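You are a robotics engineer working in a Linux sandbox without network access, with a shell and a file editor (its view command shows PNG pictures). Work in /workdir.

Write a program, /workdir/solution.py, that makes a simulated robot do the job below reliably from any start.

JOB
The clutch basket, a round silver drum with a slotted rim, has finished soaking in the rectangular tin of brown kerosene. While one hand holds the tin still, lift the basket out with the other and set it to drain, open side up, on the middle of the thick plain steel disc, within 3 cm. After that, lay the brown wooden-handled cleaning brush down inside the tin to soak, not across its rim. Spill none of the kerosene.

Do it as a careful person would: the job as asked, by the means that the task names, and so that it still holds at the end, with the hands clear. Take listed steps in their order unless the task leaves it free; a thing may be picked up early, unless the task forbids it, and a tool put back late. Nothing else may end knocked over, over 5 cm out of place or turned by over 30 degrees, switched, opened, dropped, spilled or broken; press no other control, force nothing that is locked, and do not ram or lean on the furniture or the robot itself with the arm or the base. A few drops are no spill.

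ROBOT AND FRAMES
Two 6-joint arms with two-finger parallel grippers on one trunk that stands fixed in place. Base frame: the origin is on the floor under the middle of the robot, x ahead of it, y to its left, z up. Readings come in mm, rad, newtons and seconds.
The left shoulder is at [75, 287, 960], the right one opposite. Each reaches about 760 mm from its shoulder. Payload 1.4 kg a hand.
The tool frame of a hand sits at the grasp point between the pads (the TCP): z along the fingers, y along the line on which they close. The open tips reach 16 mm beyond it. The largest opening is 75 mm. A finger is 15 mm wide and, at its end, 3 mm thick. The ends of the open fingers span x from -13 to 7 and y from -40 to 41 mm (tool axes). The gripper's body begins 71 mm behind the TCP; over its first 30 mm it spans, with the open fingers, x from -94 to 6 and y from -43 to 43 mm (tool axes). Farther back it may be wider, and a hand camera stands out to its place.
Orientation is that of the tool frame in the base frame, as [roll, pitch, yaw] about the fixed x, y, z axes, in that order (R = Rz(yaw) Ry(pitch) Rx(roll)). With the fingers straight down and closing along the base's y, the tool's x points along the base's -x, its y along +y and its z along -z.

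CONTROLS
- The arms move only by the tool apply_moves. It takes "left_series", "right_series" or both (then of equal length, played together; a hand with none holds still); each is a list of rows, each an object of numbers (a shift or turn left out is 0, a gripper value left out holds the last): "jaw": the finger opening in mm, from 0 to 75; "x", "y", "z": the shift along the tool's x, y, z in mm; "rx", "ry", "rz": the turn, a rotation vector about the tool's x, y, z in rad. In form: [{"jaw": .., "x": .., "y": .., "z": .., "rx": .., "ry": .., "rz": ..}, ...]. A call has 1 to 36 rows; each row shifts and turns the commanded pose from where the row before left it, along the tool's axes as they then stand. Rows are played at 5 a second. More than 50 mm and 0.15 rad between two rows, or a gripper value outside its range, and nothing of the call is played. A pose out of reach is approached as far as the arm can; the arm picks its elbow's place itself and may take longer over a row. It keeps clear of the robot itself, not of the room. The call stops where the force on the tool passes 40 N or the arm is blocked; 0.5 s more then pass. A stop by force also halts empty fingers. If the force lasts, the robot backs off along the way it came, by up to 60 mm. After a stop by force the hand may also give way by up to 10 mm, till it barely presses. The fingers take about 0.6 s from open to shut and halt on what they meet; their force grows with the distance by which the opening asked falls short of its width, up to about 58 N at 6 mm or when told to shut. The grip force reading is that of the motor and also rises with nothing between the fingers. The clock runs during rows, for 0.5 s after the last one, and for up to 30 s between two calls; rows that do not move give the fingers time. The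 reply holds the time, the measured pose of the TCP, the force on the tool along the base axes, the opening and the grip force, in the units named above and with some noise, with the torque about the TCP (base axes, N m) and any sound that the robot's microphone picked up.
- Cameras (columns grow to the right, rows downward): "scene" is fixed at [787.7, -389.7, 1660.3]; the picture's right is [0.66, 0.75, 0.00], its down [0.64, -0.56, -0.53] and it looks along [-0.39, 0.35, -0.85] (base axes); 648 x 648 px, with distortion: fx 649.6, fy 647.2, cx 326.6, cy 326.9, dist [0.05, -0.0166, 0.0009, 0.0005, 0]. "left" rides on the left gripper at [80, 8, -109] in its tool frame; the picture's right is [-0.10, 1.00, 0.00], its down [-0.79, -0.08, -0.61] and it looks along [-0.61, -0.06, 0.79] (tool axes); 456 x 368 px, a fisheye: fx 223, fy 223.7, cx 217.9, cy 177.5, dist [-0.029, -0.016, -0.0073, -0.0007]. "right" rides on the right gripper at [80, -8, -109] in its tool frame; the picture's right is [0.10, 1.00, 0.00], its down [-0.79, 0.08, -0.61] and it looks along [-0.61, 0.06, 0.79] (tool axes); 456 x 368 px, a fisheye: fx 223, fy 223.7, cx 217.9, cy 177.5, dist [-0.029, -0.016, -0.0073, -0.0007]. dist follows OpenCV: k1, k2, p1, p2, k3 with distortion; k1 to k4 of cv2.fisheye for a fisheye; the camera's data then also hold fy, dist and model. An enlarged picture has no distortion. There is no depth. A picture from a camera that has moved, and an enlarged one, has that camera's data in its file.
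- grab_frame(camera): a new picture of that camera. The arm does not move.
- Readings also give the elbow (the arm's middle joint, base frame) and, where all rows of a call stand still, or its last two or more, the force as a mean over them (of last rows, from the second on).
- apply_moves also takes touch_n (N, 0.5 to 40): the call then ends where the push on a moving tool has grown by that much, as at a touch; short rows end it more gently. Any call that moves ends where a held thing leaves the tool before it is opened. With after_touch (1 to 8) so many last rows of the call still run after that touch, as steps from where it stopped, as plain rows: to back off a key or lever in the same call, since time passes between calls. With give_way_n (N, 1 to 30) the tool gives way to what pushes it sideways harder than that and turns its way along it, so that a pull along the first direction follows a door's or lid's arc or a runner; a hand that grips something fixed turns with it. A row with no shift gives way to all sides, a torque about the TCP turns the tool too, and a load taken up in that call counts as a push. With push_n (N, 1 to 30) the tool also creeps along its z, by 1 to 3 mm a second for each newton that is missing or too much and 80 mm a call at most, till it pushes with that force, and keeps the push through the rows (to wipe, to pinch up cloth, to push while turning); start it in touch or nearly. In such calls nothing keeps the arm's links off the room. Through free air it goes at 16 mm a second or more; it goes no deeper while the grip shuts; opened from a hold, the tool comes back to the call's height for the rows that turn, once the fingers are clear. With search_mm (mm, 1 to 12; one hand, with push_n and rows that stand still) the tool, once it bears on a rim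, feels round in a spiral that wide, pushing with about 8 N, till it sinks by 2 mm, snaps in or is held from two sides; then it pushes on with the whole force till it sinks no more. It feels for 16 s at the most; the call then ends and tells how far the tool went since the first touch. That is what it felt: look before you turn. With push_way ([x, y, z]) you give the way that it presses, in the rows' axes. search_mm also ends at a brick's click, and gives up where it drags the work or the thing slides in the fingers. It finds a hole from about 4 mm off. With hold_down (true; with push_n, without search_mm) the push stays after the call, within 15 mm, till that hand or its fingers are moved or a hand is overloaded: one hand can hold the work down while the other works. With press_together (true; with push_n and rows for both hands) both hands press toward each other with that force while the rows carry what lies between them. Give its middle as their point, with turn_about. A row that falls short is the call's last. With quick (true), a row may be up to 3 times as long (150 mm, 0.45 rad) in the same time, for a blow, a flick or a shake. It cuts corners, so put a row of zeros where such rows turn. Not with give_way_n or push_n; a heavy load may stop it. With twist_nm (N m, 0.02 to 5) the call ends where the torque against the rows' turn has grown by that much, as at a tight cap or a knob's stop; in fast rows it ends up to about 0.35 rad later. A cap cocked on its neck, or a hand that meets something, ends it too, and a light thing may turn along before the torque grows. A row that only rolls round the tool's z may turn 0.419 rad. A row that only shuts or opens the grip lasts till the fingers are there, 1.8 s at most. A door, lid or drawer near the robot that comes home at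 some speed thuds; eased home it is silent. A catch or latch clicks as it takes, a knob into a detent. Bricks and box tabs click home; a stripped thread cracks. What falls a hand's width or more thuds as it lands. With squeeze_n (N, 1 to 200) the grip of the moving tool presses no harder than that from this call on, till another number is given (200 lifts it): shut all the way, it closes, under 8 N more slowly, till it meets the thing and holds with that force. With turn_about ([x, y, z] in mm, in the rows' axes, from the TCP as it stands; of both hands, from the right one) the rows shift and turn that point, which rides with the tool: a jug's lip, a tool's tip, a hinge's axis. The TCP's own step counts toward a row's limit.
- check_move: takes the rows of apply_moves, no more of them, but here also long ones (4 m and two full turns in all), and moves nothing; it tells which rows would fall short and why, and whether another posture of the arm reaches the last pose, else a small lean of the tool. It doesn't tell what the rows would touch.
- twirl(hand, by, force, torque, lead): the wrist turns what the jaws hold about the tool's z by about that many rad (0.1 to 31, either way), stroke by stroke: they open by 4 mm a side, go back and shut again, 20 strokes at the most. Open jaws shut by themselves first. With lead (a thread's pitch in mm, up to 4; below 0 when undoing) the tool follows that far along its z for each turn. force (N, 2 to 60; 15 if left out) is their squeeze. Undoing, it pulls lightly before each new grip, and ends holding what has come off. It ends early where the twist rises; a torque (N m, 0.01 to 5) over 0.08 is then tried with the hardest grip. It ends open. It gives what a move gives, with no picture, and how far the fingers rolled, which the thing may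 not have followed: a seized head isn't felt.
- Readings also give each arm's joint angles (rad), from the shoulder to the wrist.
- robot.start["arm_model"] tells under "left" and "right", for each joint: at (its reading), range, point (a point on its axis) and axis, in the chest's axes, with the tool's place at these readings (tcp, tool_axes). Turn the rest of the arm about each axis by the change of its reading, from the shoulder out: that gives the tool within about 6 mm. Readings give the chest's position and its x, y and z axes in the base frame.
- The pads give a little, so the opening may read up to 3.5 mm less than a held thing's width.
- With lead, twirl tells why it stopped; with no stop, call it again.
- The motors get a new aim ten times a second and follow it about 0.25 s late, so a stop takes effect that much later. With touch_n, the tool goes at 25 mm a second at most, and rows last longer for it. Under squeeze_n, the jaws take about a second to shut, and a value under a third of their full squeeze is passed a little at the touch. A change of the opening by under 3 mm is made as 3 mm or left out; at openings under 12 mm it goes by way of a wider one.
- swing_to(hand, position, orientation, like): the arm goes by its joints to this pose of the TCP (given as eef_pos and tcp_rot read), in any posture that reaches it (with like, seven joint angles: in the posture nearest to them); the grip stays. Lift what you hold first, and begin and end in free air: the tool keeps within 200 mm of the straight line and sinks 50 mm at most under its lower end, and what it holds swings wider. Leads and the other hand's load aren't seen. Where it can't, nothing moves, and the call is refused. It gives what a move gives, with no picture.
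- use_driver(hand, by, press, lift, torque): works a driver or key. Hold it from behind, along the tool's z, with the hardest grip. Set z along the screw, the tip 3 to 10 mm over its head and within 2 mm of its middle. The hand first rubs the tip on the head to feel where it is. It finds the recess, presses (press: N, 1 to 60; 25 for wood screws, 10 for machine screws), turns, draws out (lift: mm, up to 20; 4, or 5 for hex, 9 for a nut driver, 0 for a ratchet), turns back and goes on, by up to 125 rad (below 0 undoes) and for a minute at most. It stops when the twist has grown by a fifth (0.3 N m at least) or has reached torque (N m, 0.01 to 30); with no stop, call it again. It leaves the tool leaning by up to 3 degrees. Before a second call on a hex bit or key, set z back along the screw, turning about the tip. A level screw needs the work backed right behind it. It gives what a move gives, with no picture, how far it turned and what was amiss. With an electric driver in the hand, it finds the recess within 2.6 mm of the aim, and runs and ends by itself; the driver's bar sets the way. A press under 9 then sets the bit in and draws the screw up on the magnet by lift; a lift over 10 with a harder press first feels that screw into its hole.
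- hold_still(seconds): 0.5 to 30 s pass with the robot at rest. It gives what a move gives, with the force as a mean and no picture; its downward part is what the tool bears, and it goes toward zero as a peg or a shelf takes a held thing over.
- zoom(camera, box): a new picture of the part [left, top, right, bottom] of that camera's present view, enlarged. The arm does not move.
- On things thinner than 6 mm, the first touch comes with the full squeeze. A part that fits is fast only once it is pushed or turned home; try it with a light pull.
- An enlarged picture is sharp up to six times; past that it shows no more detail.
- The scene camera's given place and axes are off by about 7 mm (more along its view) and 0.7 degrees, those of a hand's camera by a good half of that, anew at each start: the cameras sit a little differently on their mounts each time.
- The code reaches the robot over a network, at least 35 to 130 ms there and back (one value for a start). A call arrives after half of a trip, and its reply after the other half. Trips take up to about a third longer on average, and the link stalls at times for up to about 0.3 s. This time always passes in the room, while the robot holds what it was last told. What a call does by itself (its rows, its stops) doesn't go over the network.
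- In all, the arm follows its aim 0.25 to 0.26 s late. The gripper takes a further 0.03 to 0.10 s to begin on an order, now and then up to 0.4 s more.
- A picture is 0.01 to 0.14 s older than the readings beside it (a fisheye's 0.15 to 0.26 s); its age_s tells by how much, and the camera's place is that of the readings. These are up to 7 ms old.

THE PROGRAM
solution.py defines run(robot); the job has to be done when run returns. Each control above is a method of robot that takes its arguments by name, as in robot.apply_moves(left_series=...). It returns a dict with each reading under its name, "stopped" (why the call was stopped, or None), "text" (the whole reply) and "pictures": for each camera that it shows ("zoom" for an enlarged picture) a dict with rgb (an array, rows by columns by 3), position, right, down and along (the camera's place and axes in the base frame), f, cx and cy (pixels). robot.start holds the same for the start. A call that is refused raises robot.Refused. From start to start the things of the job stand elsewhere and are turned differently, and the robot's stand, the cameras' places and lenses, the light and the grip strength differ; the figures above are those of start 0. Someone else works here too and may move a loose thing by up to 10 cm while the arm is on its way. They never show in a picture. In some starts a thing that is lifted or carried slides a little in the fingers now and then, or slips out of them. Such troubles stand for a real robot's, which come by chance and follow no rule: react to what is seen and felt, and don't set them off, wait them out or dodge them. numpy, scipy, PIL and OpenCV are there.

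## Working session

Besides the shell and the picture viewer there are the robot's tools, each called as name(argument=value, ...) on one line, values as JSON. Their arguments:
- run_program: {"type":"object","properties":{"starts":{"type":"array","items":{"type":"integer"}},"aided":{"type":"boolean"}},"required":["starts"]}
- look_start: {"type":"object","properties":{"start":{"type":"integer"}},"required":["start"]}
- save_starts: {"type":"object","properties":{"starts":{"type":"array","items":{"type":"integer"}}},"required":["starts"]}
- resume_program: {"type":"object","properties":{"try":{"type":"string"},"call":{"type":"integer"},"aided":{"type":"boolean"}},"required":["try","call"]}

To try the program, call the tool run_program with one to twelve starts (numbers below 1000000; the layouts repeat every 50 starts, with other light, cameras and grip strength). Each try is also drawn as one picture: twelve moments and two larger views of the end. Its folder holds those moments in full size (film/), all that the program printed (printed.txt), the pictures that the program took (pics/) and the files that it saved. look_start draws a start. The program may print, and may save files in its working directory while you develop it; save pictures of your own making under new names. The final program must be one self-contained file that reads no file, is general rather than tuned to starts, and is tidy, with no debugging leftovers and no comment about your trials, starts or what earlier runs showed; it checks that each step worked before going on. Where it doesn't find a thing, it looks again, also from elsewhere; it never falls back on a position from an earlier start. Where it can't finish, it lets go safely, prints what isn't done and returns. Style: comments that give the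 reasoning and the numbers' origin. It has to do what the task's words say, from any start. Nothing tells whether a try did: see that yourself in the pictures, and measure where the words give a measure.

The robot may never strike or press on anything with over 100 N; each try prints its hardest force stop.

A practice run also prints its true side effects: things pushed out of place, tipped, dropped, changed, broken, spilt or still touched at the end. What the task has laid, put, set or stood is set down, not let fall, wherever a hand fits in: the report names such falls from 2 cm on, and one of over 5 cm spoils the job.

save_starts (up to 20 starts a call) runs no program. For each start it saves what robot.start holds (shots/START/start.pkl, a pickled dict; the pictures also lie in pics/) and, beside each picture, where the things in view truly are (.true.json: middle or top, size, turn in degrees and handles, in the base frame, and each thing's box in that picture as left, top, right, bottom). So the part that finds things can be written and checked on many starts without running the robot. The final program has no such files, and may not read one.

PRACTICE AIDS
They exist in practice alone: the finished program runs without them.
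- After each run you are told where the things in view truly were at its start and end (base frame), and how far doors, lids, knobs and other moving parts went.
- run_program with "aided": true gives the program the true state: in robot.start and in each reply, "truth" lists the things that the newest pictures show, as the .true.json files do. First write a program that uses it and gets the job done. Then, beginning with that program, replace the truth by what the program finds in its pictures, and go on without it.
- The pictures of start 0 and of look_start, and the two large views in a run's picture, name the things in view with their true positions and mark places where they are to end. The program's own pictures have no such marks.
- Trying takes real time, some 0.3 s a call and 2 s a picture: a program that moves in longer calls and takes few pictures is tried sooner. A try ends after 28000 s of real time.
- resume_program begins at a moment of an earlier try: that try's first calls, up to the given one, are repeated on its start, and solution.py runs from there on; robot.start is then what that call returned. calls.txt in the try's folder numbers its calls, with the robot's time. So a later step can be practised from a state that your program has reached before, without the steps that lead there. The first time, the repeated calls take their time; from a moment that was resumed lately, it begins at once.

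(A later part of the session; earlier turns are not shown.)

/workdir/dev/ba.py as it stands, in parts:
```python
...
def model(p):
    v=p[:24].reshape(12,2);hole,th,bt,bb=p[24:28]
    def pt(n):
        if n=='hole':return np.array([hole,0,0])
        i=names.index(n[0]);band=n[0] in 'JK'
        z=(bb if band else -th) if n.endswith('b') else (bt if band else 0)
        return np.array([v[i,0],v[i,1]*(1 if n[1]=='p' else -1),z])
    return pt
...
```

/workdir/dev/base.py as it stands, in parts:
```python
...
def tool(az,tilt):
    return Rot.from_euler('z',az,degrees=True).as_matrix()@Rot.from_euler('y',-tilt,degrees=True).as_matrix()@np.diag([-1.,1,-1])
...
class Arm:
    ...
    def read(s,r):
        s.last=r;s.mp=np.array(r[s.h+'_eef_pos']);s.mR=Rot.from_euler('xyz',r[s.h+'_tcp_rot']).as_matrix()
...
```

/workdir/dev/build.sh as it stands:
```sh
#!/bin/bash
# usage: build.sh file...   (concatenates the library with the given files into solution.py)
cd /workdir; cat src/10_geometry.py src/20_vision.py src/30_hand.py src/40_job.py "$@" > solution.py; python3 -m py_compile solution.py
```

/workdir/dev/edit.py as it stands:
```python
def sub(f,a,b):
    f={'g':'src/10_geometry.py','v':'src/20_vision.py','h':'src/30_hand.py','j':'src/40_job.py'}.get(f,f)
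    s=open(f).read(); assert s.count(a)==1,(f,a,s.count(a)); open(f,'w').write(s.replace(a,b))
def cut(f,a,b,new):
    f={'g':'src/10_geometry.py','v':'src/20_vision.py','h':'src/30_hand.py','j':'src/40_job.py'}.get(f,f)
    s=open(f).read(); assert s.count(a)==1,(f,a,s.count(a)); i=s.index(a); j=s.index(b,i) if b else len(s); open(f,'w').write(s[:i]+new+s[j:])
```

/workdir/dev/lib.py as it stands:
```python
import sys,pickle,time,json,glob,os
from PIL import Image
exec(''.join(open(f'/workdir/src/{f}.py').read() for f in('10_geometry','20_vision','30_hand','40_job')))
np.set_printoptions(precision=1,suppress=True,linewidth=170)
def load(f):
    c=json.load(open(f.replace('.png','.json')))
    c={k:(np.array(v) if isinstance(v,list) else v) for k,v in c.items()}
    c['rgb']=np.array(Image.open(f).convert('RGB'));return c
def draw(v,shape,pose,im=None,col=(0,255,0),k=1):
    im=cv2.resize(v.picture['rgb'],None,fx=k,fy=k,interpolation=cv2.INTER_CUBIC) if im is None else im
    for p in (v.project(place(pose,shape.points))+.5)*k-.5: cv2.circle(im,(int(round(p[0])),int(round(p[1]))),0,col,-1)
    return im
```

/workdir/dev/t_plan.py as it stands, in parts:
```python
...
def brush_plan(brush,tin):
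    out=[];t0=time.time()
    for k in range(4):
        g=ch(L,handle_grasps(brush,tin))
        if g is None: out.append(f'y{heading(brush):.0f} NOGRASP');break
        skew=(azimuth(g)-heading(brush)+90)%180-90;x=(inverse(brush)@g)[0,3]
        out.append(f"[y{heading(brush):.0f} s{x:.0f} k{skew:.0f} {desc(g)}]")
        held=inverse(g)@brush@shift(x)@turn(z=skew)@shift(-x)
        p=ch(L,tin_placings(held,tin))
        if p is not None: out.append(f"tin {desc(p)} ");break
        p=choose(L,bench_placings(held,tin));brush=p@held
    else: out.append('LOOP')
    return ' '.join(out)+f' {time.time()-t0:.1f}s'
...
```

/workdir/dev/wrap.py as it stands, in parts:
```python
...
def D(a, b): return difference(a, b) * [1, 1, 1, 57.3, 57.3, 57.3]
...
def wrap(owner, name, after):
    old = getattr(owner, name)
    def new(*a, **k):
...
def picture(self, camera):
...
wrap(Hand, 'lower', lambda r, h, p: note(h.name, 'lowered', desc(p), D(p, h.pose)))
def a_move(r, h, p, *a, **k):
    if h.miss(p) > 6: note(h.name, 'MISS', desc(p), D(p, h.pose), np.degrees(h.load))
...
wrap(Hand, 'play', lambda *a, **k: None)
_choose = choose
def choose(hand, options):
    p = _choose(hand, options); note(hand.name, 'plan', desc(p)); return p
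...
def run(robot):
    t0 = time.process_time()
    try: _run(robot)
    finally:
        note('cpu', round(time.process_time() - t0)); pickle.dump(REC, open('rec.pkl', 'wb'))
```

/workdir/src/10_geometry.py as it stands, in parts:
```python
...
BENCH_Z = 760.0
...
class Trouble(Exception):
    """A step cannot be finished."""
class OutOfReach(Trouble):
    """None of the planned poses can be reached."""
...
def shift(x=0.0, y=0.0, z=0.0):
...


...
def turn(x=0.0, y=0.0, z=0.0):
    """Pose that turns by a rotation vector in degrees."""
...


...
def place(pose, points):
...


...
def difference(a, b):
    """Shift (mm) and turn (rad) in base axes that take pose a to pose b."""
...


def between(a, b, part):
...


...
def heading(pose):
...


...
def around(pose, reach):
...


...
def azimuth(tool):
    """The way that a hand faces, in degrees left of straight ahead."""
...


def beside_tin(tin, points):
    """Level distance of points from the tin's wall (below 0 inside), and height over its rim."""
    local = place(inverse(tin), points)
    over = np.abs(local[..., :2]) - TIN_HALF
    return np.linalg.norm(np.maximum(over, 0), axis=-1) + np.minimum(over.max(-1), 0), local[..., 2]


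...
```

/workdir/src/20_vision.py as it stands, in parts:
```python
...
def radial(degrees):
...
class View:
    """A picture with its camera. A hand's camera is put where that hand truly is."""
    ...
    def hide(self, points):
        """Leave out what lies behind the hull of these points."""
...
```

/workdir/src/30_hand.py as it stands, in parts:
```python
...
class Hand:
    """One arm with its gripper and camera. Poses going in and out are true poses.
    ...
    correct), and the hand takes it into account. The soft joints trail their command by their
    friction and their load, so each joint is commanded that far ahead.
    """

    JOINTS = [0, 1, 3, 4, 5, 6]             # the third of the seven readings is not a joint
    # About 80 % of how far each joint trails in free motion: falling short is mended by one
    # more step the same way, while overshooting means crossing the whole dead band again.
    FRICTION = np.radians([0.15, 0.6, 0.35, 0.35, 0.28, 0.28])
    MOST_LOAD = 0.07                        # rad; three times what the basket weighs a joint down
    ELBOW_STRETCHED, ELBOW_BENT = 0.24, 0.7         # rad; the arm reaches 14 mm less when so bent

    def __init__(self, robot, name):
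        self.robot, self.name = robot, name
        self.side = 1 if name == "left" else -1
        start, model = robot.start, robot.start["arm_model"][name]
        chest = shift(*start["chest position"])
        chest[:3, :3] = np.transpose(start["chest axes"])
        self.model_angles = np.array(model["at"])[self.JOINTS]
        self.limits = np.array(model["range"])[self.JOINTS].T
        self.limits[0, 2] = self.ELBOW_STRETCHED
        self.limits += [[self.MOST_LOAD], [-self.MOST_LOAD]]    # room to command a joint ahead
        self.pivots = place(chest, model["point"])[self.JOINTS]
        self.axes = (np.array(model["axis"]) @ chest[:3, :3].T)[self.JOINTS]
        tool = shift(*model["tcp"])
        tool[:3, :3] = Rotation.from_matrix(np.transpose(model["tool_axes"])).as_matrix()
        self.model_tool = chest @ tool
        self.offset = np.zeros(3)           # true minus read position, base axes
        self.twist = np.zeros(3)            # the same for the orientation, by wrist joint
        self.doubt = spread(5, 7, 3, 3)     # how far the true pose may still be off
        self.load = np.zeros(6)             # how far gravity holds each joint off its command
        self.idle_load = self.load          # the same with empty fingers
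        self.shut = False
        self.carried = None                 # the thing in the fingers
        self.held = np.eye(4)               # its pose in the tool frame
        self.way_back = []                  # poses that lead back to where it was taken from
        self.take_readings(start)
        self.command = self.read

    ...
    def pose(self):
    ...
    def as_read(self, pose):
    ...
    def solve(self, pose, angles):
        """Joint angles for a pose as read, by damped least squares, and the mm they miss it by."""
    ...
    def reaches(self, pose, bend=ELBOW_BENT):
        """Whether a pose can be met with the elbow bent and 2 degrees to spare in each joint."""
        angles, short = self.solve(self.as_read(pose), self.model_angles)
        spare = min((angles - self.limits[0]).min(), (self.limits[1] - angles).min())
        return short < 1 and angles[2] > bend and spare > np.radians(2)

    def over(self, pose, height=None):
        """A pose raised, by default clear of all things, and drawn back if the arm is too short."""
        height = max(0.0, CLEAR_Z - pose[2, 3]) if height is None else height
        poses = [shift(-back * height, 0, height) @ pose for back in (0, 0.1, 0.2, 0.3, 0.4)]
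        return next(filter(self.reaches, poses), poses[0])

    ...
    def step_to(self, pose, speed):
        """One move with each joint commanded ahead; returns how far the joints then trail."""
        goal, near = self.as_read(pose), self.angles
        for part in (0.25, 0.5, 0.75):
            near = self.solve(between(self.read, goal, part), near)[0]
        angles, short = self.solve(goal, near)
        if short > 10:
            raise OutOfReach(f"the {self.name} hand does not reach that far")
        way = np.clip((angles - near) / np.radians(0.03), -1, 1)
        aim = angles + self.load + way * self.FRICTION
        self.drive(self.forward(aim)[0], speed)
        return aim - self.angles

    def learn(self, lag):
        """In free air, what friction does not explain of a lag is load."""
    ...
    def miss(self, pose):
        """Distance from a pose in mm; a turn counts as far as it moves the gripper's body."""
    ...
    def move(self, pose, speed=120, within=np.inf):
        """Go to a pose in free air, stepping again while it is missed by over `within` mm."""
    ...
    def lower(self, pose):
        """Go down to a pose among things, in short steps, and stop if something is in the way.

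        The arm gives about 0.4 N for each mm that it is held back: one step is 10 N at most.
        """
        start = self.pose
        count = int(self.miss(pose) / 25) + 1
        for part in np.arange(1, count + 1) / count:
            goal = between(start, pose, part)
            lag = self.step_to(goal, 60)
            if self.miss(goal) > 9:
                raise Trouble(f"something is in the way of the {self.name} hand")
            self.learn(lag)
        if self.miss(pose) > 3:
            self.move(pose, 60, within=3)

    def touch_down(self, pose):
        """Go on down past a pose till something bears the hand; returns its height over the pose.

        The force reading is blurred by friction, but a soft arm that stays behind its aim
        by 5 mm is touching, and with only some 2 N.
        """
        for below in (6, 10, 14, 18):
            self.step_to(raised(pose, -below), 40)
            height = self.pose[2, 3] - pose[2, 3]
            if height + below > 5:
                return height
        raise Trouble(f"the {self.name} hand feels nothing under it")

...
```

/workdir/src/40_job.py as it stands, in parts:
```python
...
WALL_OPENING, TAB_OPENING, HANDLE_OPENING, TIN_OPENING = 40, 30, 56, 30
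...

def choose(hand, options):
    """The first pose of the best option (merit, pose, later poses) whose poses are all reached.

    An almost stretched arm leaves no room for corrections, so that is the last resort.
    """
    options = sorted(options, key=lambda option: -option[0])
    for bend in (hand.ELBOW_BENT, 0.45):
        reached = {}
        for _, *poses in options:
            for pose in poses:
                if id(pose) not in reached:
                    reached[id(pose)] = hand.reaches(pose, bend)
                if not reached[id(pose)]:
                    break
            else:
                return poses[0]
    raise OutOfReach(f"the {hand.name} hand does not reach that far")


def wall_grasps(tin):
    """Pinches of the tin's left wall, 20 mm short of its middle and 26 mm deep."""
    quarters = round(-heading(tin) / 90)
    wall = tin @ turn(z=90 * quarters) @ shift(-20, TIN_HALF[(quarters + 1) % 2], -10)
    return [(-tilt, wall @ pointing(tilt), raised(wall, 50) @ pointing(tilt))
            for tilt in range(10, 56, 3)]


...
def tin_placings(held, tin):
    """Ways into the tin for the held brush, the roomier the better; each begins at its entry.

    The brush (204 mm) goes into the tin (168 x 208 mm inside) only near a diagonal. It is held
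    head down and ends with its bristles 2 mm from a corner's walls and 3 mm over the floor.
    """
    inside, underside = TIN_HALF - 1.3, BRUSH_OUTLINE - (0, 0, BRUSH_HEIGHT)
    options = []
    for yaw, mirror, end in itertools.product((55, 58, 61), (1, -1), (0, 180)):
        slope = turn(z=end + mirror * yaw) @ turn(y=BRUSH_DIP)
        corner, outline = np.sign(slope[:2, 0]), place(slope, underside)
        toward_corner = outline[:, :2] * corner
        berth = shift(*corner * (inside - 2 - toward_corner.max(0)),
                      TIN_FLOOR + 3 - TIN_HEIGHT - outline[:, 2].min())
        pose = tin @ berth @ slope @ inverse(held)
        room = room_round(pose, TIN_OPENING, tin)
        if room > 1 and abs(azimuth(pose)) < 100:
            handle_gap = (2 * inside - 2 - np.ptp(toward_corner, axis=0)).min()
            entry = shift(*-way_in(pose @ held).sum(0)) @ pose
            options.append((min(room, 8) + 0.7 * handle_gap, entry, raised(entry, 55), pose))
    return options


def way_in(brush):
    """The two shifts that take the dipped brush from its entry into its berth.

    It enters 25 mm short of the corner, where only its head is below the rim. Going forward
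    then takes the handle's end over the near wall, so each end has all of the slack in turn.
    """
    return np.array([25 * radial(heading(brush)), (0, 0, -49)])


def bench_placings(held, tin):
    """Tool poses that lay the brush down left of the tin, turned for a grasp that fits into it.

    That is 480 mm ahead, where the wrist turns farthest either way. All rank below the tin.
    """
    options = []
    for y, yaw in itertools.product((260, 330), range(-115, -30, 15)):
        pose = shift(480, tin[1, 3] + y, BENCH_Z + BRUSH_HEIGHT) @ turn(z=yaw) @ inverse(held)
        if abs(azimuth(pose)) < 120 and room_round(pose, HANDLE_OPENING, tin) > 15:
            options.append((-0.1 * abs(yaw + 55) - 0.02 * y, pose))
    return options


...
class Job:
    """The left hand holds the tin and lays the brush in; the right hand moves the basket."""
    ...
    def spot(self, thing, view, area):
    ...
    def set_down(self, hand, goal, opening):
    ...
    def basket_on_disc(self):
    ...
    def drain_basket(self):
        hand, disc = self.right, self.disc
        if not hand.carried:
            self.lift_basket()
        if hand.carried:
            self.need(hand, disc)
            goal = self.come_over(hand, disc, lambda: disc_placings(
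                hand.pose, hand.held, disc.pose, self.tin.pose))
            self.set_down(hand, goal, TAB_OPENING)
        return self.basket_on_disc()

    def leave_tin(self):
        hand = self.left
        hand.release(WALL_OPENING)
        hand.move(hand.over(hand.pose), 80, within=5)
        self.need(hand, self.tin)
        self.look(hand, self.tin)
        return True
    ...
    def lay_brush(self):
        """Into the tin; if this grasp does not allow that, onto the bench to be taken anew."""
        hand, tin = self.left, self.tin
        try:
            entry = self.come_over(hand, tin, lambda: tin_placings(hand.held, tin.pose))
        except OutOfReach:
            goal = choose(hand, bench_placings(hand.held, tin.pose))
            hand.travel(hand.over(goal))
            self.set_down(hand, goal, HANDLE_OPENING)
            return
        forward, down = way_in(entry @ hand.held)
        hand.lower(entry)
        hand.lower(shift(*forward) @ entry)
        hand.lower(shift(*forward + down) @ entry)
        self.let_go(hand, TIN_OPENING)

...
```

```bash
cd /workdir && cp -r src dev/src_v3 && cat > dev/x.py <<'EOF'
from edit import *
# joint limits apart from the load
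sub('h','''    MOST_LOAD = 0.07                        # rad; three times what the basket weighs a joint down
    ELBOW_STRETCHED, ELBOW_BENT = 0.24, 0.7         # rad; the arm reaches 14 mm less when so bent
''','''    MOST_LOAD = 0.14                        # rad; about twice what the basket weighs the wrist down
    ELBOW_STRETCHED, ELBOW_BENT = 0.27, 0.7         # rad; the arm reaches 14 mm less when so bent
''')
sub('h','''        self.limits = np.array(model["range"])[self.JOINTS].T
        self.limits[0, 2] = self.ELBOW_STRETCHED
        self.limits += [[self.MOST_LOAD], [-self.MOST_LOAD]]    # room to command a joint ahead
''','''        self.limits = np.array(model["range"])[self.JOINTS].T + [[0.01], [-0.01]]
        self.limits[0, 2] = self.ELBOW_STRETCHED
''')
sub('h','''with the elbow bent and 2 degrees to spare in each joint."""''','''with the elbow bent and 5 degrees to spare in each joint."""''')
sub('h','spare > np.radians(2)','spare > np.radians(5)')
sub('h','''        poses = [shift(-back * height, 0, height) @ pose for back in (0, 0.1, 0.2, 0.3, 0.4)]
''','''        most = 0.4 * (pose[2, 3] + height - BENCH_Z)        # less where things are near
        poses = [shift(-back, 0, height) @ pose for back in np.linspace(0, most, 5)]
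''')
sub('h','''        aim = angles + self.load + way * self.FRICTION
''','''        aim = np.clip(angles + self.load + way * self.FRICTION, *self.limits)
''')
cut('h','''        The arm gives about 0.4 N for each mm''','''    def touch_down''','''        The arm gives about 0.4 N for each mm that it is held back: one step is 10 N at most.
        A second step to the same pose makes up for friction, but not for an obstacle.
        """
        start = self.pose
        count = int(self.miss(pose) / 25) + 1
        for part in np.arange(1, count + 1) / count:
            goal, load = between(start, pose, part), self.load
            self.learn(self.step_to(goal, 60))
            if 9 < self.miss(goal) < 15:
                self.learn(self.step_to(goal, 60))
            if self.miss(goal) > 9:
                self.load = load
                raise Trouble(f"something is in the way of the {self.name} hand")
        if self.miss(pose) > 3:
            self.move(pose, 60, within=3)

''')
cut('j','''def choose(hand, options):''','''def wall_grasps''','''def choose(hand, options):
    """The first pose of the best option (merit, pose, later poses) that the hand can follow.

    An almost stretched arm leaves no room for corrections, so that is the last resort.
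    """
    options = sorted(options, key=lambda option: -option[0])
    for bend in (hand.ELBOW_BENT, 0.45):
        too_far = set()                 # many options share a pose, which is tried only once
        for _, first, *later in options:
            if too_far.isdisjoint(map(id, (first, *later))):
                missed = [pose for pose in (first, *later) if not hand.reaches(pose, bend)]
                if not missed and hand.reaches(hand.over(first), bend):
                    return first
                too_far.update(map(id, missed or [first]))
    raise OutOfReach(f"the {hand.name} hand does not reach that far")


''')
sub('g','''def beside_tin(''','''def lean(tool):
    """Degrees by which the fingers are tilted from straight down."""
    return np.degrees(np.arccos(-tool[2, 2]))


def beside_tin(''')
sub('j','''head down and ends with its bristles 2 mm from a corner's walls and 3 mm over the floor.
''','''head down and ends with its bristles 4 mm from a corner's walls and 3 mm over the floor.
    Tilted by over 40 degrees, the hand's camera would look past the tin.
''')
sub('j','inside - 2 - toward_corner.max(0)','inside - 4 - toward_corner.max(0)')
sub('j','''        if room > 1 and abs(azimuth(pose)) < 100:
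            handle_gap = (2 * inside - 2 - ''','''        if room > 1 and abs(azimuth(pose)) < 100 and lean(pose) < 40:
            handle_gap = (2 * inside - 4 - ''')
cut('j','''def way_in(brush):''','''def bench_placings''','''def way_in(brush):
    """The three shifts that take the dipped brush from its entry into its berth.

    It enters well short of the corner, where only its head is below the rim. Going forward
    then takes the handle's end over the near wall, so each end has all of the slack in turn.
    The bristles may have met the corner by then and would jam there, so it draws back a little.
    """
    along = radial(heading(brush))
    return np.array([28 * along, -5 * along, (0, 0, -49)])


''')
sub('j','''        forward, down = way_in(entry @ hand.held)
        hand.lower(entry)
        hand.lower(shift(*forward) @ entry)
        hand.lower(shift(*forward + down) @ entry)
''','''        forward, back, down = way_in(entry @ hand.held)
        hand.lower(entry)
        hand.step_to(shift(*forward) @ entry, 30)
        came = forward * (difference(entry, hand.pose)[:3] @ forward) / (forward @ forward)
        hand.step_to(shift(*came + back) @ entry, 30)
        hand.lower(shift(*came + back + down) @ entry)
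''')
EOF
cd dev && python3 - <<'EOF'
import os; os.chdir('/workdir'); import sys; sys.path.insert(0,'dev'); exec(open('dev/x.py').read())
EOF
cd /workdir; sed -i 's/out.append(f"tin {desc(p)} ");break/b=shift(*way_in(p@held).sum(0))@p;out.append(f"tin {desc(p)} room{room_round(b,30,tin):.0f} el{L.solve(b,L.model_angles)[0][2]:.2f}");break/' dev/t_plan.py; (python3 dev/t_plan.py $(seq 0 19) > dev/o1.txt &  python3 dev/t_plan.py $(seq 20 39) > dev/o2.txt; wait); cat dev/o1.txt dev/o2.txt | cut -c1-200
```

```text
0 [560.  20.] az-0 t16 | az-15 t34 20 | az-15 t34 0.2s | [501. 243.] [y112 s-50 k-30 az82 t26] tin az-55 t16 room13 el1.02 3.1s
1 [610. -30.] az-0 t31 | az-15 t38 20 | az-15 t38 0.3s | [684. 243.] [y105 s-30 k40 az-35 t41] [y-85 s-50 k0 az-85 t41] tin az-55 t31 room10 el0.92 10.3s
2 [610.  20.] az-0 t28 | az-15 t46 10 | az-15 t46 0.3s | [512. 241.] [y-125 s-30 k0 az55 t20] [y-70 s-30 k0 az-70 t41] tin az-55 t31 room13 el0.96 3.3s
3 [610.  70.] az-0 t22 | az15 t50 5 | az15 t50 0.4s | [489. 348.] [y-129 s-30 k0 az51 t26] [y-70 s-30 k0 az-70 t36] tin az-55 t26 room17 el0.93 4.6s
4 [510.  70.] az-0 t10 | az-15 t30 19 | az-15 t30 0.1s | [504. 306.] [y-6 s-30 k0 az-6 t26] tin az-55 t16 room23 el1.42 0.3s
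5 [560.  20.] az-0 t16 | az-15 t34 20 | az-15 t34 0.2s | [499. 276.] [y40 s-30 k0 az40 t31] tin az-55 t21 room20 el1.04 0.4s
6 [510. -30.] az-0 t10 | az-15 t26 18 | az-15 t26 0.2s | [420. 304.] [y-49 s-30 k0 az-49 t26] tin az-55 t16 room23 el1.03 0.4s
7 [510.  20.] az-0 t10 | az-15 t26 18 | az-15 t26 0.1s | [453. 388.] [y-71 s-30 k0 az-71 t26] tin az-55 t16 room23 el1.26 0.4s
8 [560.  70.] az-0 t13 | az-15 t42 15 | az-15 t42 0.2s | [568. 351.] [y-19 s-30 k0 az-19 t26] tin az-55 t16 room23 el1.05 0.3s
9 [560. -30.] az-0 t19 | az-15 t26 18 | az-15 t26 0.2s | [590. 191.] [y1 s-40 k0 az1 t31] tin az-55 t21 room18 el0.89 0.5s
10 [610.  70.] az-0 t22 | az15 t50 5 | az15 t50 0.5s | [521. 359.] [y-136 s-30 k0 az44 t26] [y-70 s-30 k0 az-70 t36] tin az-55 t26 room17 el0.93 3.1s
11 [510.  70.] az-0 t10 | az-15 t30 19 | az-15 t30 0.1s | [499. 315.] [y-178 s-30 k0 az2 t26] tin az-55 t36 room19 el1.32 0.3s
12 [610. -30.] az-0 t31 | az-15 t42 15 | az-15 t42 0.3s | [646. 196.] [y176 s-30 k-0 az-4 t36] [y-85 s-50 k0 az-85 t41] tin az-55 t31 room10 el0.92 3.6s
13 [560.  70.] az-0 t13 | az-15 t42 15 | az-15 t42 0.2s | [543. 459.] [y-102 s-30 k40 az-62 t31] tin az-55 t21 room20 el1.21 3.1s
14 [560.  20.] az-0 t16 | az-15 t34 20 | az-15 t34 0.1s | [601. 248.] [y129 s-30 k-0 az-51 t26] [y-70 s-30 k0 az-70 t31] tin az-55 t21 room20 el1.04 2.7s
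15 [610. -30.] az-0 t31 | az-15 t38 20 | az-15 t38 0.2s | [524. 265.] [y-22 s-50 k0 az-22 t41] tin az-55 t31 room10 el0.92 1.3s
16 [560.  70.] az-0 t13 | az-15 t42 15 | az-15 t42 0.2s | [593. 302.] [y176 s-30 k-0 az-4 t26] [y-70 s-30 k0 az-70 t26] tin az-55 t16 room23 el1.05 2.4s
17 [560.  20.] az-0 t16 | az-15 t34 20 | az-15 t34 0.2s | [460. 300.] [y2 s-30 k0 az2 t31] tin az-55 t21 room20 el1.04 0.4s
18 [560. -30.] az-0 t19 | az-15 t26 18 | az-15 t26 0.2s | [497. 360.] [y-106 s-40 k30 az-76 t31] tin az-55 t21 room18 el0.89 3.4s
19 [610.  20.] az-0 t28 | az-15 t46 10 | az-15 t46 0.2s | [514. 238.] [y-42 s-30 k0 az-42 t41] tin az-55 t31 room13 el0.96 0.7s
20 [560. -30.] az-0 t19 | az-15 t26 18 | az-15 t26 0.2s | [476. 185.] [y170 s-30 k0 az-10 t26] [y-85 s-40 k0 az-85 t31] tin az-55 t21 room18 el0.89 2.8s
21 [510.  20.] az-0 t10 | az-15 t26 18 | az-15 t26 0.1s | [378. 260.] [y-98 s-30 k0 az-98 t26] tin az-55 t16 room23 el1.26 0.4s
22 [510. -30.] az-0 t10 | az-15 t26 18 | az-15 t26 0.1s | [400. 147.] [y10 s-30 k0 az10 t26] tin az-55 t16 room23 el1.03 0.3s
23 [510.  20.] az-0 t10 | az-15 t26 18 | az-15 t26 0.1s | [537. 292.] [y-30 s-30 k0 az-30 t26] tin az-55 t16 room23 el1.26 0.3s
24 [510.  70.] az-0 t10 | az-15 t30 19 | az-15 t30 0.2s | [431. 424.] [y-106 s-30 k0 az74 t26] tin az-55 t36 room19 el1.32 0.3s
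25 [560. -30.] az-0 t19 | az-15 t34 20 | az-15 t34 0.3s | [578. 189.] [y10 s-40 k0 az10 t31] tin az-55 t21 room18 el0.89 0.5s
26 [560.  20.] az-0 t16 | az-15 t34 20 | az-15 t34 0.2s | [450. 267.] [y-110 s-30 k15 az-95 t31] tin az-55 t21 room20 el1.04 2.0s
27 [510.  20.] az-0 t10 | az-15 t26 18 | az-15 t26 0.1s | [420. 229.] [y142 s-20 k0 az-38 t26] tin az-55 t36 room11 el1.22 0.4s
28 [560. -30.] az-0 t19 | az-15 t26 18 | az-15 t26 0.2s | [603. 235.] [y-119 s-30 k0 az61 t36] [y-85 s-40 k0 az-85 t31] tin az-55 t21 room18 el0.89 4.5s
29 [560.  20.] az-0 t16 | az-15 t34 20 | az-15 t34 0.2s | [397. 188.] [y92 s-30 k-15 az77 t31] tin az-55 t21 room20 el1.04 1.8s
30 [610.  20.] az-0 t28 | az-15 t46 10 | az-15 t46 0.4s | [580. 227.] [y-151 s-30 k0 az29 t20] [y-70 s-30 k0 az-70 t41] tin az-55 t31 room13 el0.96 3.2s
31 [510. -30.] az-0 t10 | az-15 t26 18 | az-15 t26 0.1s | [563. 196.] [y141 s-30 k0 az-39 t26] [y-85 s-30 k0 az-85 t26] tin az-55 t16 room23 el1.03 3.3s
32 [560.  20.] az-0 t16 | az-15 t34 20 | az-15 t34 0.2s | [459. 274.] [y114 s-30 k-40 az74 t31] tin az-55 t21 room20 el1.04 2.9s
33 [560.  20.] az-0 t16 | az-15 t34 20 | az-15 t34 0.2s | [544. 239.] [y35 s-30 k0 az35 t31] tin az-55 t21 room20 el1.04 0.4s
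34 [560.  20.] az-0 t16 | az-15 t34 20 | az-15 t34 0.2s | [514. 310.] [y156 s-30 k-0 az-24 t20] [y-70 s-30 k0 az-70 t31] tin az-55 t21 room20 el1.04 2.4s
35 [610.  20.] az-0 t28 | az-15 t46 10 | az-15 t46 0.2s | [520. 291.] [y-16 s-30 k0 az-16 t41] tin az-55 t31 room13 el0.96 0.8s
36 [560.  20.] az-0 t16 | az-15 t34 20 | az-15 t34 0.1s | [513. 302.] [y-179 s-30 k0 az1 t20] [y-70 s-30 k0 az-70 t31] tin az-55 t21 room20 el1.04 2.1s
37 [560.  20.] az-0 t16 | az-15 t34 20 | az-15 t34 0.1s | [452. 361.] [y-119 s-30 k30 az-89 t31] tin az-55 t21 room20 el1.04 2.5s
38 [560.  70.] az-0 t13 | az-15 t42 15 | az-15 t42 0.2s | [498. 357.] [y43 s-30 k0 az43 t26] tin az-55 t16 room23 el1.05 0.3s
39 [560.  20.] az-0 t16 | az-15 t34 20 | az-15 t34 0.1s | [593. 325.] [y-161 s-30 k0 az19 t26] [y-70 s-30 k0 az-70 t31] tin az-55 t21 room20 el1.04 2.2s
```

```bash
cd /workdir && cat > dev/x.py <<'EOF'
from edit import *
sub('j',"bristles 4 mm from","bristles 6 mm from")
sub('j','inside - 4 - toward_corner.max(0)','inside - 6 - toward_corner.max(0)')
sub('j','(2 * inside - 4 - ','(2 * inside - 6 - ')
sub('j','''            self.set_down(hand, goal, TAB_OPENING)
        return self.basket_on_disc()
''','''            self.set_down(hand, goal, TAB_OPENING)
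            # The basket hides a disc that is right under it; one that was moved shows beside it.
            view = View(self.picture(hand.name), hand)
            view.hide(place(self.basket.pose, self.basket.bulk))
            sighting = self.spot(disc, view, around(disc.pose, 130))
            if sighting.merit > disc.sure:
                disc.pose = sighting.pose
        return self.basket_on_disc()
''')
sub('dev/wrap.py',"_choose = choose\n","""STEPS = []
_st = Hand.step_to
def step_to(self, pose, speed):
    before, load = self.angles, self.load
    lag = _st(self, pose, speed)
    STEPS.append(dict(t=NOW[0], name=self.name, before=before, load=load, aim=lag + self.angles, after=self.angles, goal=self.solve(self.as_read(pose), self.angles)[0], miss=D(pose, self.pose), carried=self.carried and self.carried.name, pos=pose[:3, 3]))
    return lag
Hand.step_to = step_to
_choose = choose
""")
sub('dev/wrap.py',"pickle.dump(REC, open('rec.pkl', 'wb'))","pickle.dump(REC, open('rec.pkl', 'wb')); pickle.dump(STEPS, open('steps.pkl', 'wb'))")
sub('dev/wrap.py',"def a_move(","_bit = Job.brush_in_tin\ndef a_move(")
EOF
python3 dev/x.py && dev/build.sh dev/wrap.py && df -h /workdir | tail -1 && du -sh runs
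```

```text
/dev/vda        252G  2.0G   80G   3% /
453M	runs
```

run_program(starts=[1,2,3,11,12,27,30,32], aided=true)

```text
start 1: the program ran to its end; ended at 178 s after 127 calls; force stops 0; side effects: basket was dropped, not set down; clutch basket was let fall 6 cm into its place; picture: runs/015_start1/film.png
truly, at the start (base frame, mm): clutch basket middle [610.0, -30.0, 785.0], turned -90.0 degrees; kerosene wash tin middle [610.0, -30.0, 797.0], turned -90.0 degrees; steel anvil disc middle [662.0, -244.0, 773.0], turned 113.0 degrees; cleaning brush middle [684.0, 243.0, 767.0], turned 105.0 degrees
truly, at the end (base frame, mm): clutch basket middle [606.0, -59.0, 785.0], turned -91.0 degrees; kerosene wash tin middle [611.0, -32.0, 797.0], turned -90.0 degrees; steel anvil disc middle [662.0, -244.0, 773.0], turned 113.0 degrees; cleaning brush middle [684.0, 243.0, 767.0], turned 105.0 degrees
truly, parts that move: main bearing ring turns from 0 (shut) to 360 (open) degrees: 0 at the start, 0 to 0 on the way, 0 at the end; connecting rod turns from 0 (shut) to 360 (open) degrees: 0 at the start, 0 to 0 on the way, 0 at the end; lower bearing ring turns from 0 (shut) to 360 (open) degrees: 0 at the start, 0 to 0 on the way, 0 at the end
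Trying again: the right hand stopped short: stopped in row 1 (right hand): the held thing left the tool; the commanded pose is now the measured one
Trying again: the basket is nowhere to be seen
Trying again: the basket is nowhere to be seen
Trying again: something is in the way of the right hand
Trying again: something is in the way of the right hand
Trying again: something is in the way of the right hand
Trying again: something is in the way of the right hand
Not done: the basket is not on the disc and the brush is not in the tin (something is in the way of the right hand).

start 2: the program ran to its end; ended at 295 s after 217 calls; force stops 0; side effects: none; picture: runs/015_start2/film.png
truly, at the start (base frame, mm): clutch basket middle [610.0, 20.0, 785.0], turned -90.0 degrees; kerosene wash tin middle [610.0, 20.0, 797.0], turned -90.0 degrees; steel anvil disc middle [612.0, -326.0, 773.0], turned 150.0 degrees; cleaning brush middle [512.0, 241.0, 767.0], turned -125.0 degrees
truly, at the end (base frame, mm): clutch basket middle [625.0, -325.0, 808.0], turned -91.0 degrees; kerosene wash tin middle [610.0, 20.0, 797.0], turned -90.0 degrees; steel anvil disc middle [612.0, -326.0, 773.0], turned 150.0 degrees; cleaning brush middle [593.0, 40.0, 780.0], turned -57.0 degrees
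truly, parts that move: main bearing ring turns from 0 (shut) to 360 (open) degrees: 0 at the start, 0 to 0 on the way, 0 at the end; connecting rod turns from 0 (shut) to 360 (open) degrees: 0 at the start, 0 to 0 on the way, 0 at the end; lower bearing ring turns from 0 (shut) to 360 (open) degrees: 0 at the start, 0 to 0 on the way, 0 at the end
Trying again: the right hand does not reach that far
Done: the basket drains on the disc and the brush soaks in the tin.

start 3: the program ran to its end; ended at 214 s after 144 calls; force stops 0; side effects: none; picture: runs/015_start3/film.png
truly, at the start (base frame, mm): clutch basket middle [610.0, 70.0, 785.0], turned -90.0 degrees; kerosene wash tin middle [610.0, 70.0, 797.0], turned -90.0 degrees; steel anvil disc middle [605.0, -290.0, 773.0], turned 153.0 degrees; cleaning brush middle [489.0, 348.0, 767.0], turned -129.0 degrees
truly, at the end (base frame, mm): clutch basket middle [620.0, -287.0, 808.0], turned -93.0 degrees; kerosene wash tin middle [611.0, 69.0, 797.0], turned -91.0 degrees; steel anvil disc middle [605.0, -290.0, 773.0], turned 153.0 degrees; cleaning brush middle [595.0, 88.0, 780.0], turned -57.0 degrees
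truly, parts that move: main bearing ring turns from 0 (shut) to 360 (open) degrees: 0 at the start, 0 to 0 on the way, 0 at the end; lower bearing ring turns from 0 (shut) to 360 (open) degrees: 0 at the start, 0 to 0 on the way, 0 at the end; connecting rod turns from 0 (shut) to 360 (open) degrees: 0 at the start, 0 to 0 on the way, 0 at the end
Trying again: something is in the way of the right hand
Done: the basket drains on the disc and the brush soaks in the tin.

start 11: the program ran to its end; ended at 136 s after 104 calls; force stops 0; side effects: none; picture: runs/015_start11/film.png
truly, at the start (base frame, mm): clutch basket middle [510.0, 70.0, 785.0], turned -90.0 degrees; kerosene wash tin middle [510.0, 70.0, 797.0], turned -90.0 degrees; steel anvil disc middle [560.0, -204.0, 773.0], turned -160.0 degrees; cleaning brush middle [499.0, 315.0, 767.0], turned -178.0 degrees
truly, at the end (base frame, mm): clutch basket middle [570.0, -198.0, 808.0], turned -92.0 degrees; kerosene wash tin middle [510.0, 69.0, 797.0], turned -90.0 degrees; steel anvil disc middle [560.0, -204.0, 773.0], turned -160.0 degrees; cleaning brush middle [529.0, 53.0, 780.0], turned 125.0 degrees
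truly, parts that move: connecting rod turns from 0 (shut) to 360 (open) degrees: 0 at the start, 0 to 0 on the way, 0 at the end; main bearing ring turns from 0 (shut) to 360 (open) degrees: 0 at the start, 0 to 0 on the way, 0 at the end; lower bearing ring turns from 0 (shut) to 360 (open) degrees: 0 at the start, 0 to 0 on the way, 0 at the end
Done: the basket drains on the disc and the brush soaks in the tin.

start 12: the program ran to its end; ended at 211 s after 146 calls; force stops 0; side effects: none; picture: runs/015_start12/film.png
truly, at the start (base frame, mm): clutch basket middle [610.0, -30.0, 785.0], turned -90.0 degrees; kerosene wash tin middle [610.0, -30.0, 797.0], turned -90.0 degrees; steel anvil disc middle [671.0, -352.0, 773.0], turned -141.0 degrees; cleaning brush middle [646.0, 196.0, 767.0], turned 176.0 degrees
truly, at the end (base frame, mm): clutch basket middle [674.0, -351.0, 808.0], turned -90.0 degrees; kerosene wash tin middle [610.0, -30.0, 797.0], turned -90.0 degrees; steel anvil disc middle [671.0, -352.0, 773.0], turned -141.0 degrees; cleaning brush middle [591.0, -9.0, 780.0], turned -55.0 degrees
truly, parts that move: lower bearing ring turns from 0 (shut) to 360 (open) degrees: 0 at the start, 0 to 0 on the way, 0 at the end; connecting rod turns from 0 (shut) to 360 (open) degrees: 0 at the start, 0 to 0 on the way, 0 at the end; main bearing ring turns from 0 (shut) to 360 (open) degrees: 0 at the start, 0 to 0 on the way, 0 at the end
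Trying again: the left hand stopped short: stopped in row 3 (left hand): the held thing left the tool; the commanded pose is now the measured one
Done: the basket drains on the disc and the brush soaks in the tin.

start 27: the program ran to its end; ended at 182 s after 126 calls; force stops 0; side effects: none; picture: runs/015_start27/film.png
truly, at the start (base frame, mm): clutch basket middle [510.0, 20.0, 785.0], turned -90.0 degrees; kerosene wash tin middle [510.0, 20.0, 797.0], turned -90.0 degrees; steel anvil disc middle [427.0, -285.0, 773.0], turned -125.0 degrees; cleaning brush middle [420.0, 229.0, 767.0], turned 142.0 degrees
truly, at the end (base frame, mm): clutch basket middle [434.0, -284.0, 808.0], turned -91.0 degrees; kerosene wash tin middle [510.0, 20.0, 797.0], turned -90.0 degrees; steel anvil disc middle [427.0, -285.0, 773.0], turned -125.0 degrees; cleaning brush middle [496.0, 38.0, 780.0], turned -58.0 degrees
truly, parts that move: main bearing ring turns from 0 (shut) to 360 (open) degrees: 0 at the start, 0 to 0 on the way, 0 at the end; connecting rod turns from 0 (shut) to 360 (open) degrees: 0 at the start, 0 to 0 on the way, 0 at the end; lower bearing ring turns from 0 (shut) to 360 (open) degrees: 0 at the start, 0 to 0 on the way, 0 at the end
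Done: the basket drains on the disc and the brush soaks in the tin.

start 30: the program ran to its end; ended at 206 s after 149 calls; force stops 0; side effects: none; picture: runs/015_start30/film.png
truly, at the start (base frame, mm): clutch basket middle [610.0, 20.0, 785.0], turned -90.0 degrees; kerosene wash tin middle [610.0, 20.0, 797.0], turned -90.0 degrees; steel anvil disc middle [623.0, -324.0, 773.0], turned 175.0 degrees; cleaning brush middle [580.0, 227.0, 767.0], turned -151.0 degrees
truly, at the end (base frame, mm): clutch basket middle [635.0, -323.0, 808.0], turned -91.0 degrees; kerosene wash tin middle [610.0, 20.0, 797.0], turned -90.0 degrees; steel anvil disc middle [623.0, -324.0, 773.0], turned 175.0 degrees; cleaning brush middle [594.0, 39.0, 780.0], turned -56.0 degrees
truly, parts that move: main bearing ring turns from 0 (shut) to 360 (open) degrees: 0 at the start, 0 to 0 on the way, 0 at the end; lower bearing ring turns from 0 (shut) to 360 (open) degrees: 0 at the start, 0 to 0 on the way, 0 at the end; connecting rod turns from 0 (shut) to 360 (open) degrees: 0 at the start, 0 to 0 on the way, 0 at the end
Done: the basket drains on the disc and the brush soaks in the tin.

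start 32: the program ran to its end; ended at 210 s after 139 calls; force stops 0; side effects: none; picture: runs/015_start32/film.png
truly, at the start (base frame, mm): clutch basket middle [560.0, 20.0, 785.0], turned -90.0 degrees; kerosene wash tin middle [560.0, 20.0, 797.0], turned -90.0 degrees; steel anvil disc middle [456.0, -196.0, 773.0], turned -85.0 degrees; cleaning brush middle [459.0, 274.0, 767.0], turned 114.0 degrees
truly, at the end (base frame, mm): clutch basket middle [461.0, -194.0, 808.0], turned -90.0 degrees; kerosene wash tin middle [560.0, 20.0, 797.0], turned -90.0 degrees; steel anvil disc middle [456.0, -196.0, 773.0], turned -85.0 degrees; cleaning brush middle [543.0, 37.0, 780.0], turned -55.0 degrees
truly, parts that move: connecting rod turns from 0 (shut) to 360 (open) degrees: 0 at the start, 0 to 0 on the way, 0 at the end
Done: the basket drains on the disc and the brush soaks in the tin.
```

```bash
cd /workdir; cut -c1-190 runs/015_start1/log.txt | sed -n '8,48p'
```

```text
 12.6 #5 spot tin left m0.50 [617.7 -42.3 835. ] y2 p-0 r0 hand [ 0.1  0.2 -1.7 -0.1  0.5  0.1] T[610.0, -30.0, 797.0] y-90.0 s0
 16.0 #6 spot tin left m0.47 [615.4 -41.6 835. ] y2 p-0 r0 hand [ 0.1 -0.  -3.8  0.5  0.3  0.1] T[610.0, -30.0, 797.0] y-90.0 s0
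 19.9 left lowered [592.6  63.1 825. ] az2 t34 [-0.   0.4 -0.2 -0.   0.   0. ]
 23.6 left grip 3.9
 25.0 right plan [598.6 -90.2 798.9] az-15 t38
 29.1 #7 spot tin right m0.44 [618.1 -34.8 835. ] y-0 p-0 r0 hand [-1.  -2.6  2.  -2.8  0.3  1.7] T[611.0, -31.0, 797.0] y-90.0 s0
 29.1 #8 spot basket right m0.73 [615.  -36.3 806. ] y-0 p-0 r0 hand [-0.1  0.2 -4.2 -0.1  0.2  0.1] T[611.0, -31.0, 785.0] y-90.0 s0
 33.2 #9 spot tin right m0.24 [615.7 -36.7 835. ] y-0 p-0 r0 hand [0.2 0.1 0.5 0.2 0.2 0. ] T[611.0, -31.0, 797.0] y-90.0 s0
 33.2 #10 spot basket right m0.57 [613.9 -35.  806. ] y-1 p-0 r0 hand [ 0.1 -0.1 -0.8  0.2  0.2 -0. ] T[611.0, -31.0, 785.0] y-90.0 s0
 37.9 right lowered [598.  -92.  804.9] az-16 t38 [ 0.1 -0.9 -0.6  0.   0.  -0.1]
 40.4 right touch -2.9 [ 3.1  0.4 -2.9  0.3 -0.8 -0.2]
 42.9 right grip 5.3
 46.8 right MISS [598.9 -94.6 807. ] az-16 t38 [-6.1 -3.1 -4.2 -0.8  1.6  0.2] [-0.2 -0.9 -0.9 -1.5  0.2 -0.1]
 57.1   ! play the right hand stopped short: stopped in row 1 (right hand): the held thing left the tool; the commanded pose is now the measured one
 57.1   ! move the right hand stopped short: stopped in row 1 (right hand): the held thing left the tool; the commanded pose is now the measured one
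 59.2 right release [618.1 -93.8 931.1] az-15 t43
 60.2 #11 spot tin right m0.41 [616.8 -34.1 835. ] y-0 p-0 r0 hand [ 0.1 -0.1  3.1  0.3 -0.1 -0. ] T[611.0, -31.0, 797.0] y-90.0 s0
 60.2 #12 spot basket right m0.21 [664.9  40.3 806. ] y13 p-0 r0 hand [ 0.  -0.1  1.1  0.  -0.1 -0.1] T[606.0, -66.0, 818.0] y-91.0 s32
 60.2 #13 spot basket scene m0.23 [611.3 -98.  806. ] y-2 p-0 r0 hand [ 0.   0.  -2.9 -0.  -0.   0. ] T[606.0, -66.0, 818.0] y-91.0 s32
 66.2 right MISS [ 330. -330. 1000.] az-0 t5 [-4.1  0.5 -5.1  0.2  0.9 -0.3] [-0.1  0.3 -0.3  0.4  0.2 -0.1]
 66.2 #14 spot basket right m0.29 [605.3 -75.6 806. ] y5 p-0 r0 hand [-0.   0.  -0.3 -0.   0.2  0.1] T[606.0, -66.0, 818.0] y-91.0 s32
 66.2 #15 spot basket scene m0.23 [609.7 -64.5 806. ] y1 p-0 r0 hand [ 0.   0.   2.2 -0.  -0.   0. ] T[606.0, -66.0, 818.0] y-91.0 s32
 71.1 #16 spot basket right m0.29 [677.4 114.8 806. ] y-7 p-0 r0 hand [ 0.   0.  -0.1 -0.   0.1  0. ] T[606.0, -66.0, 818.0] y-91.0 s32
 71.1 #17 spot basket scene m0.22 [611.2 -98.2 806. ] y-2 p-0 r0 hand [ 0.   0.  -3.2 -0.  -0.   0. ] T[606.0, -66.0, 818.0] y-91.0 s32
 75.4 #18 spot basket right m0.26 [ 690.5 -163.8  806. ] y-3 p-0 r0 hand [-0.2 -0.1 -0.9  0.1  0.3 -0.1] T[606.0, -66.0, 818.0] y-91.0 s32
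 75.4 #19 spot basket scene m0.25 [608.8 -66.5 806. ] y-2 p-0 r0 hand [ 0.   0.  -0.3 -0.  -0.   0. ] T[606.0, -66.0, 818.0] y-91.0 s32
 80.8 #20 spot basket right m0.14 [ 657.5 -232.6  829. ] y-15 p-0 r0 hand [-0.1  0.1 -0.2  0.   0.1  0.2] T[606.0, -65.0, 818.0] y-91.0 s32
 80.8 #21 spot basket scene m0.24 [611.1 -98.3 806. ] y-2 p-0 r0 hand [ 0.   0.  -3.2 -0.  -0.   0. ] T[606.0, -65.0, 818.0] y-91.0 s32
 84.3 #22 spot basket scene m0.24 [611.2 -98.3 806. ] y-2 p-0 r0 hand [ 0.   0.  -3.3 -0.  -0.   0. ] T[606.0, -65.0, 818.0] y-91.0 s32
 88.0 #23 spot basket right m0.28 [614.6 -68.  806. ] y8 p-0 r0 hand [ 0.   0.   0.2  0.1 -0.1  0.1] T[606.0, -65.0, 818.0] y-91.0 s32
 88.0 #24 spot basket scene m0.23 [611.1 -98.3 806. ] y-2 p-0 r0 hand [ 0.   0.  -3.3 -0.  -0.   0. ] T[606.0, -65.0, 818.0] y-91.0 s32
 93.1 #25 spot basket right m0.30 [675.7 114.6 806. ] y-7 p-0 r0 hand [-0.   0.  -0.3 -0.1  0.2  0.1] T[606.0, -65.0, 818.0] y-91.0 s32
 93.1 #26 spot basket scene m0.23 [591.6 -63.7 805.2] y10 p3 r-3 hand [ 0.   0.   0.3 -0.  -0.   0. ] T[606.0, -65.0, 818.0] y-91.0 s32
 97.7 #27 spot basket right m0.23 [ 694.8 -163.4  806. ] y1 p-0 r0 hand [-0.1 -0.1 -0.6 -0.   0.2 -0.1] T[606.0, -65.0, 818.0] y-91.0 s32
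 97.7 #28 spot basket scene m0.24 [ 615.2 -105.5  806. ] y2 p-0 r0 hand [ 0.   0.   0.6 -0.  -0.   0. ] T[606.0, -65.0, 818.0] y-91.0 s32
103.0 #29 spot basket right m0.13 [ 658.3 -232.6  829. ] y13 p-0 r0 hand [-0.   0.1 -0.1 -0.   0.1  0. ] T[606.0, -65.0, 818.0] y-91.0 s32
103.0 #30 spot basket scene m0.23 [591.5 -66.4 806. ] y9 p-0 r0 hand [ 0.   0.   0.3 -0.  -0.   0. ] T[606.0, -65.0, 818.0] y-91.0 s32
106.6 #31 spot basket scene m0.23 [611.2 -98.  806. ] y-2 p-0 r0 hand [ 0.   0.  -3.2 -0.  -0.   0. ] T[606.0, -65.0, 818.0] y-91.0 s32
110.1 #32 spot basket right m0.50 [612.5 -54.8 806. ] y2 p-0 r0 hand [0.  0.1 0.2 0.3 0.  0.1] T[606.0, -59.0, 785.0] y-92.0 s0
112.4 right plan [ 598.7 -112.4  798.9] az-13 t38
117.2 #33 spot tin right m0.44 [616.5 -31.9 835. ] y-0 p-0 r0 hand [ 0.  -0.1  0.9 -0.1 -0.4 -0. ] T[611.0, -32.0, 797.0] y-90.0 s0
```

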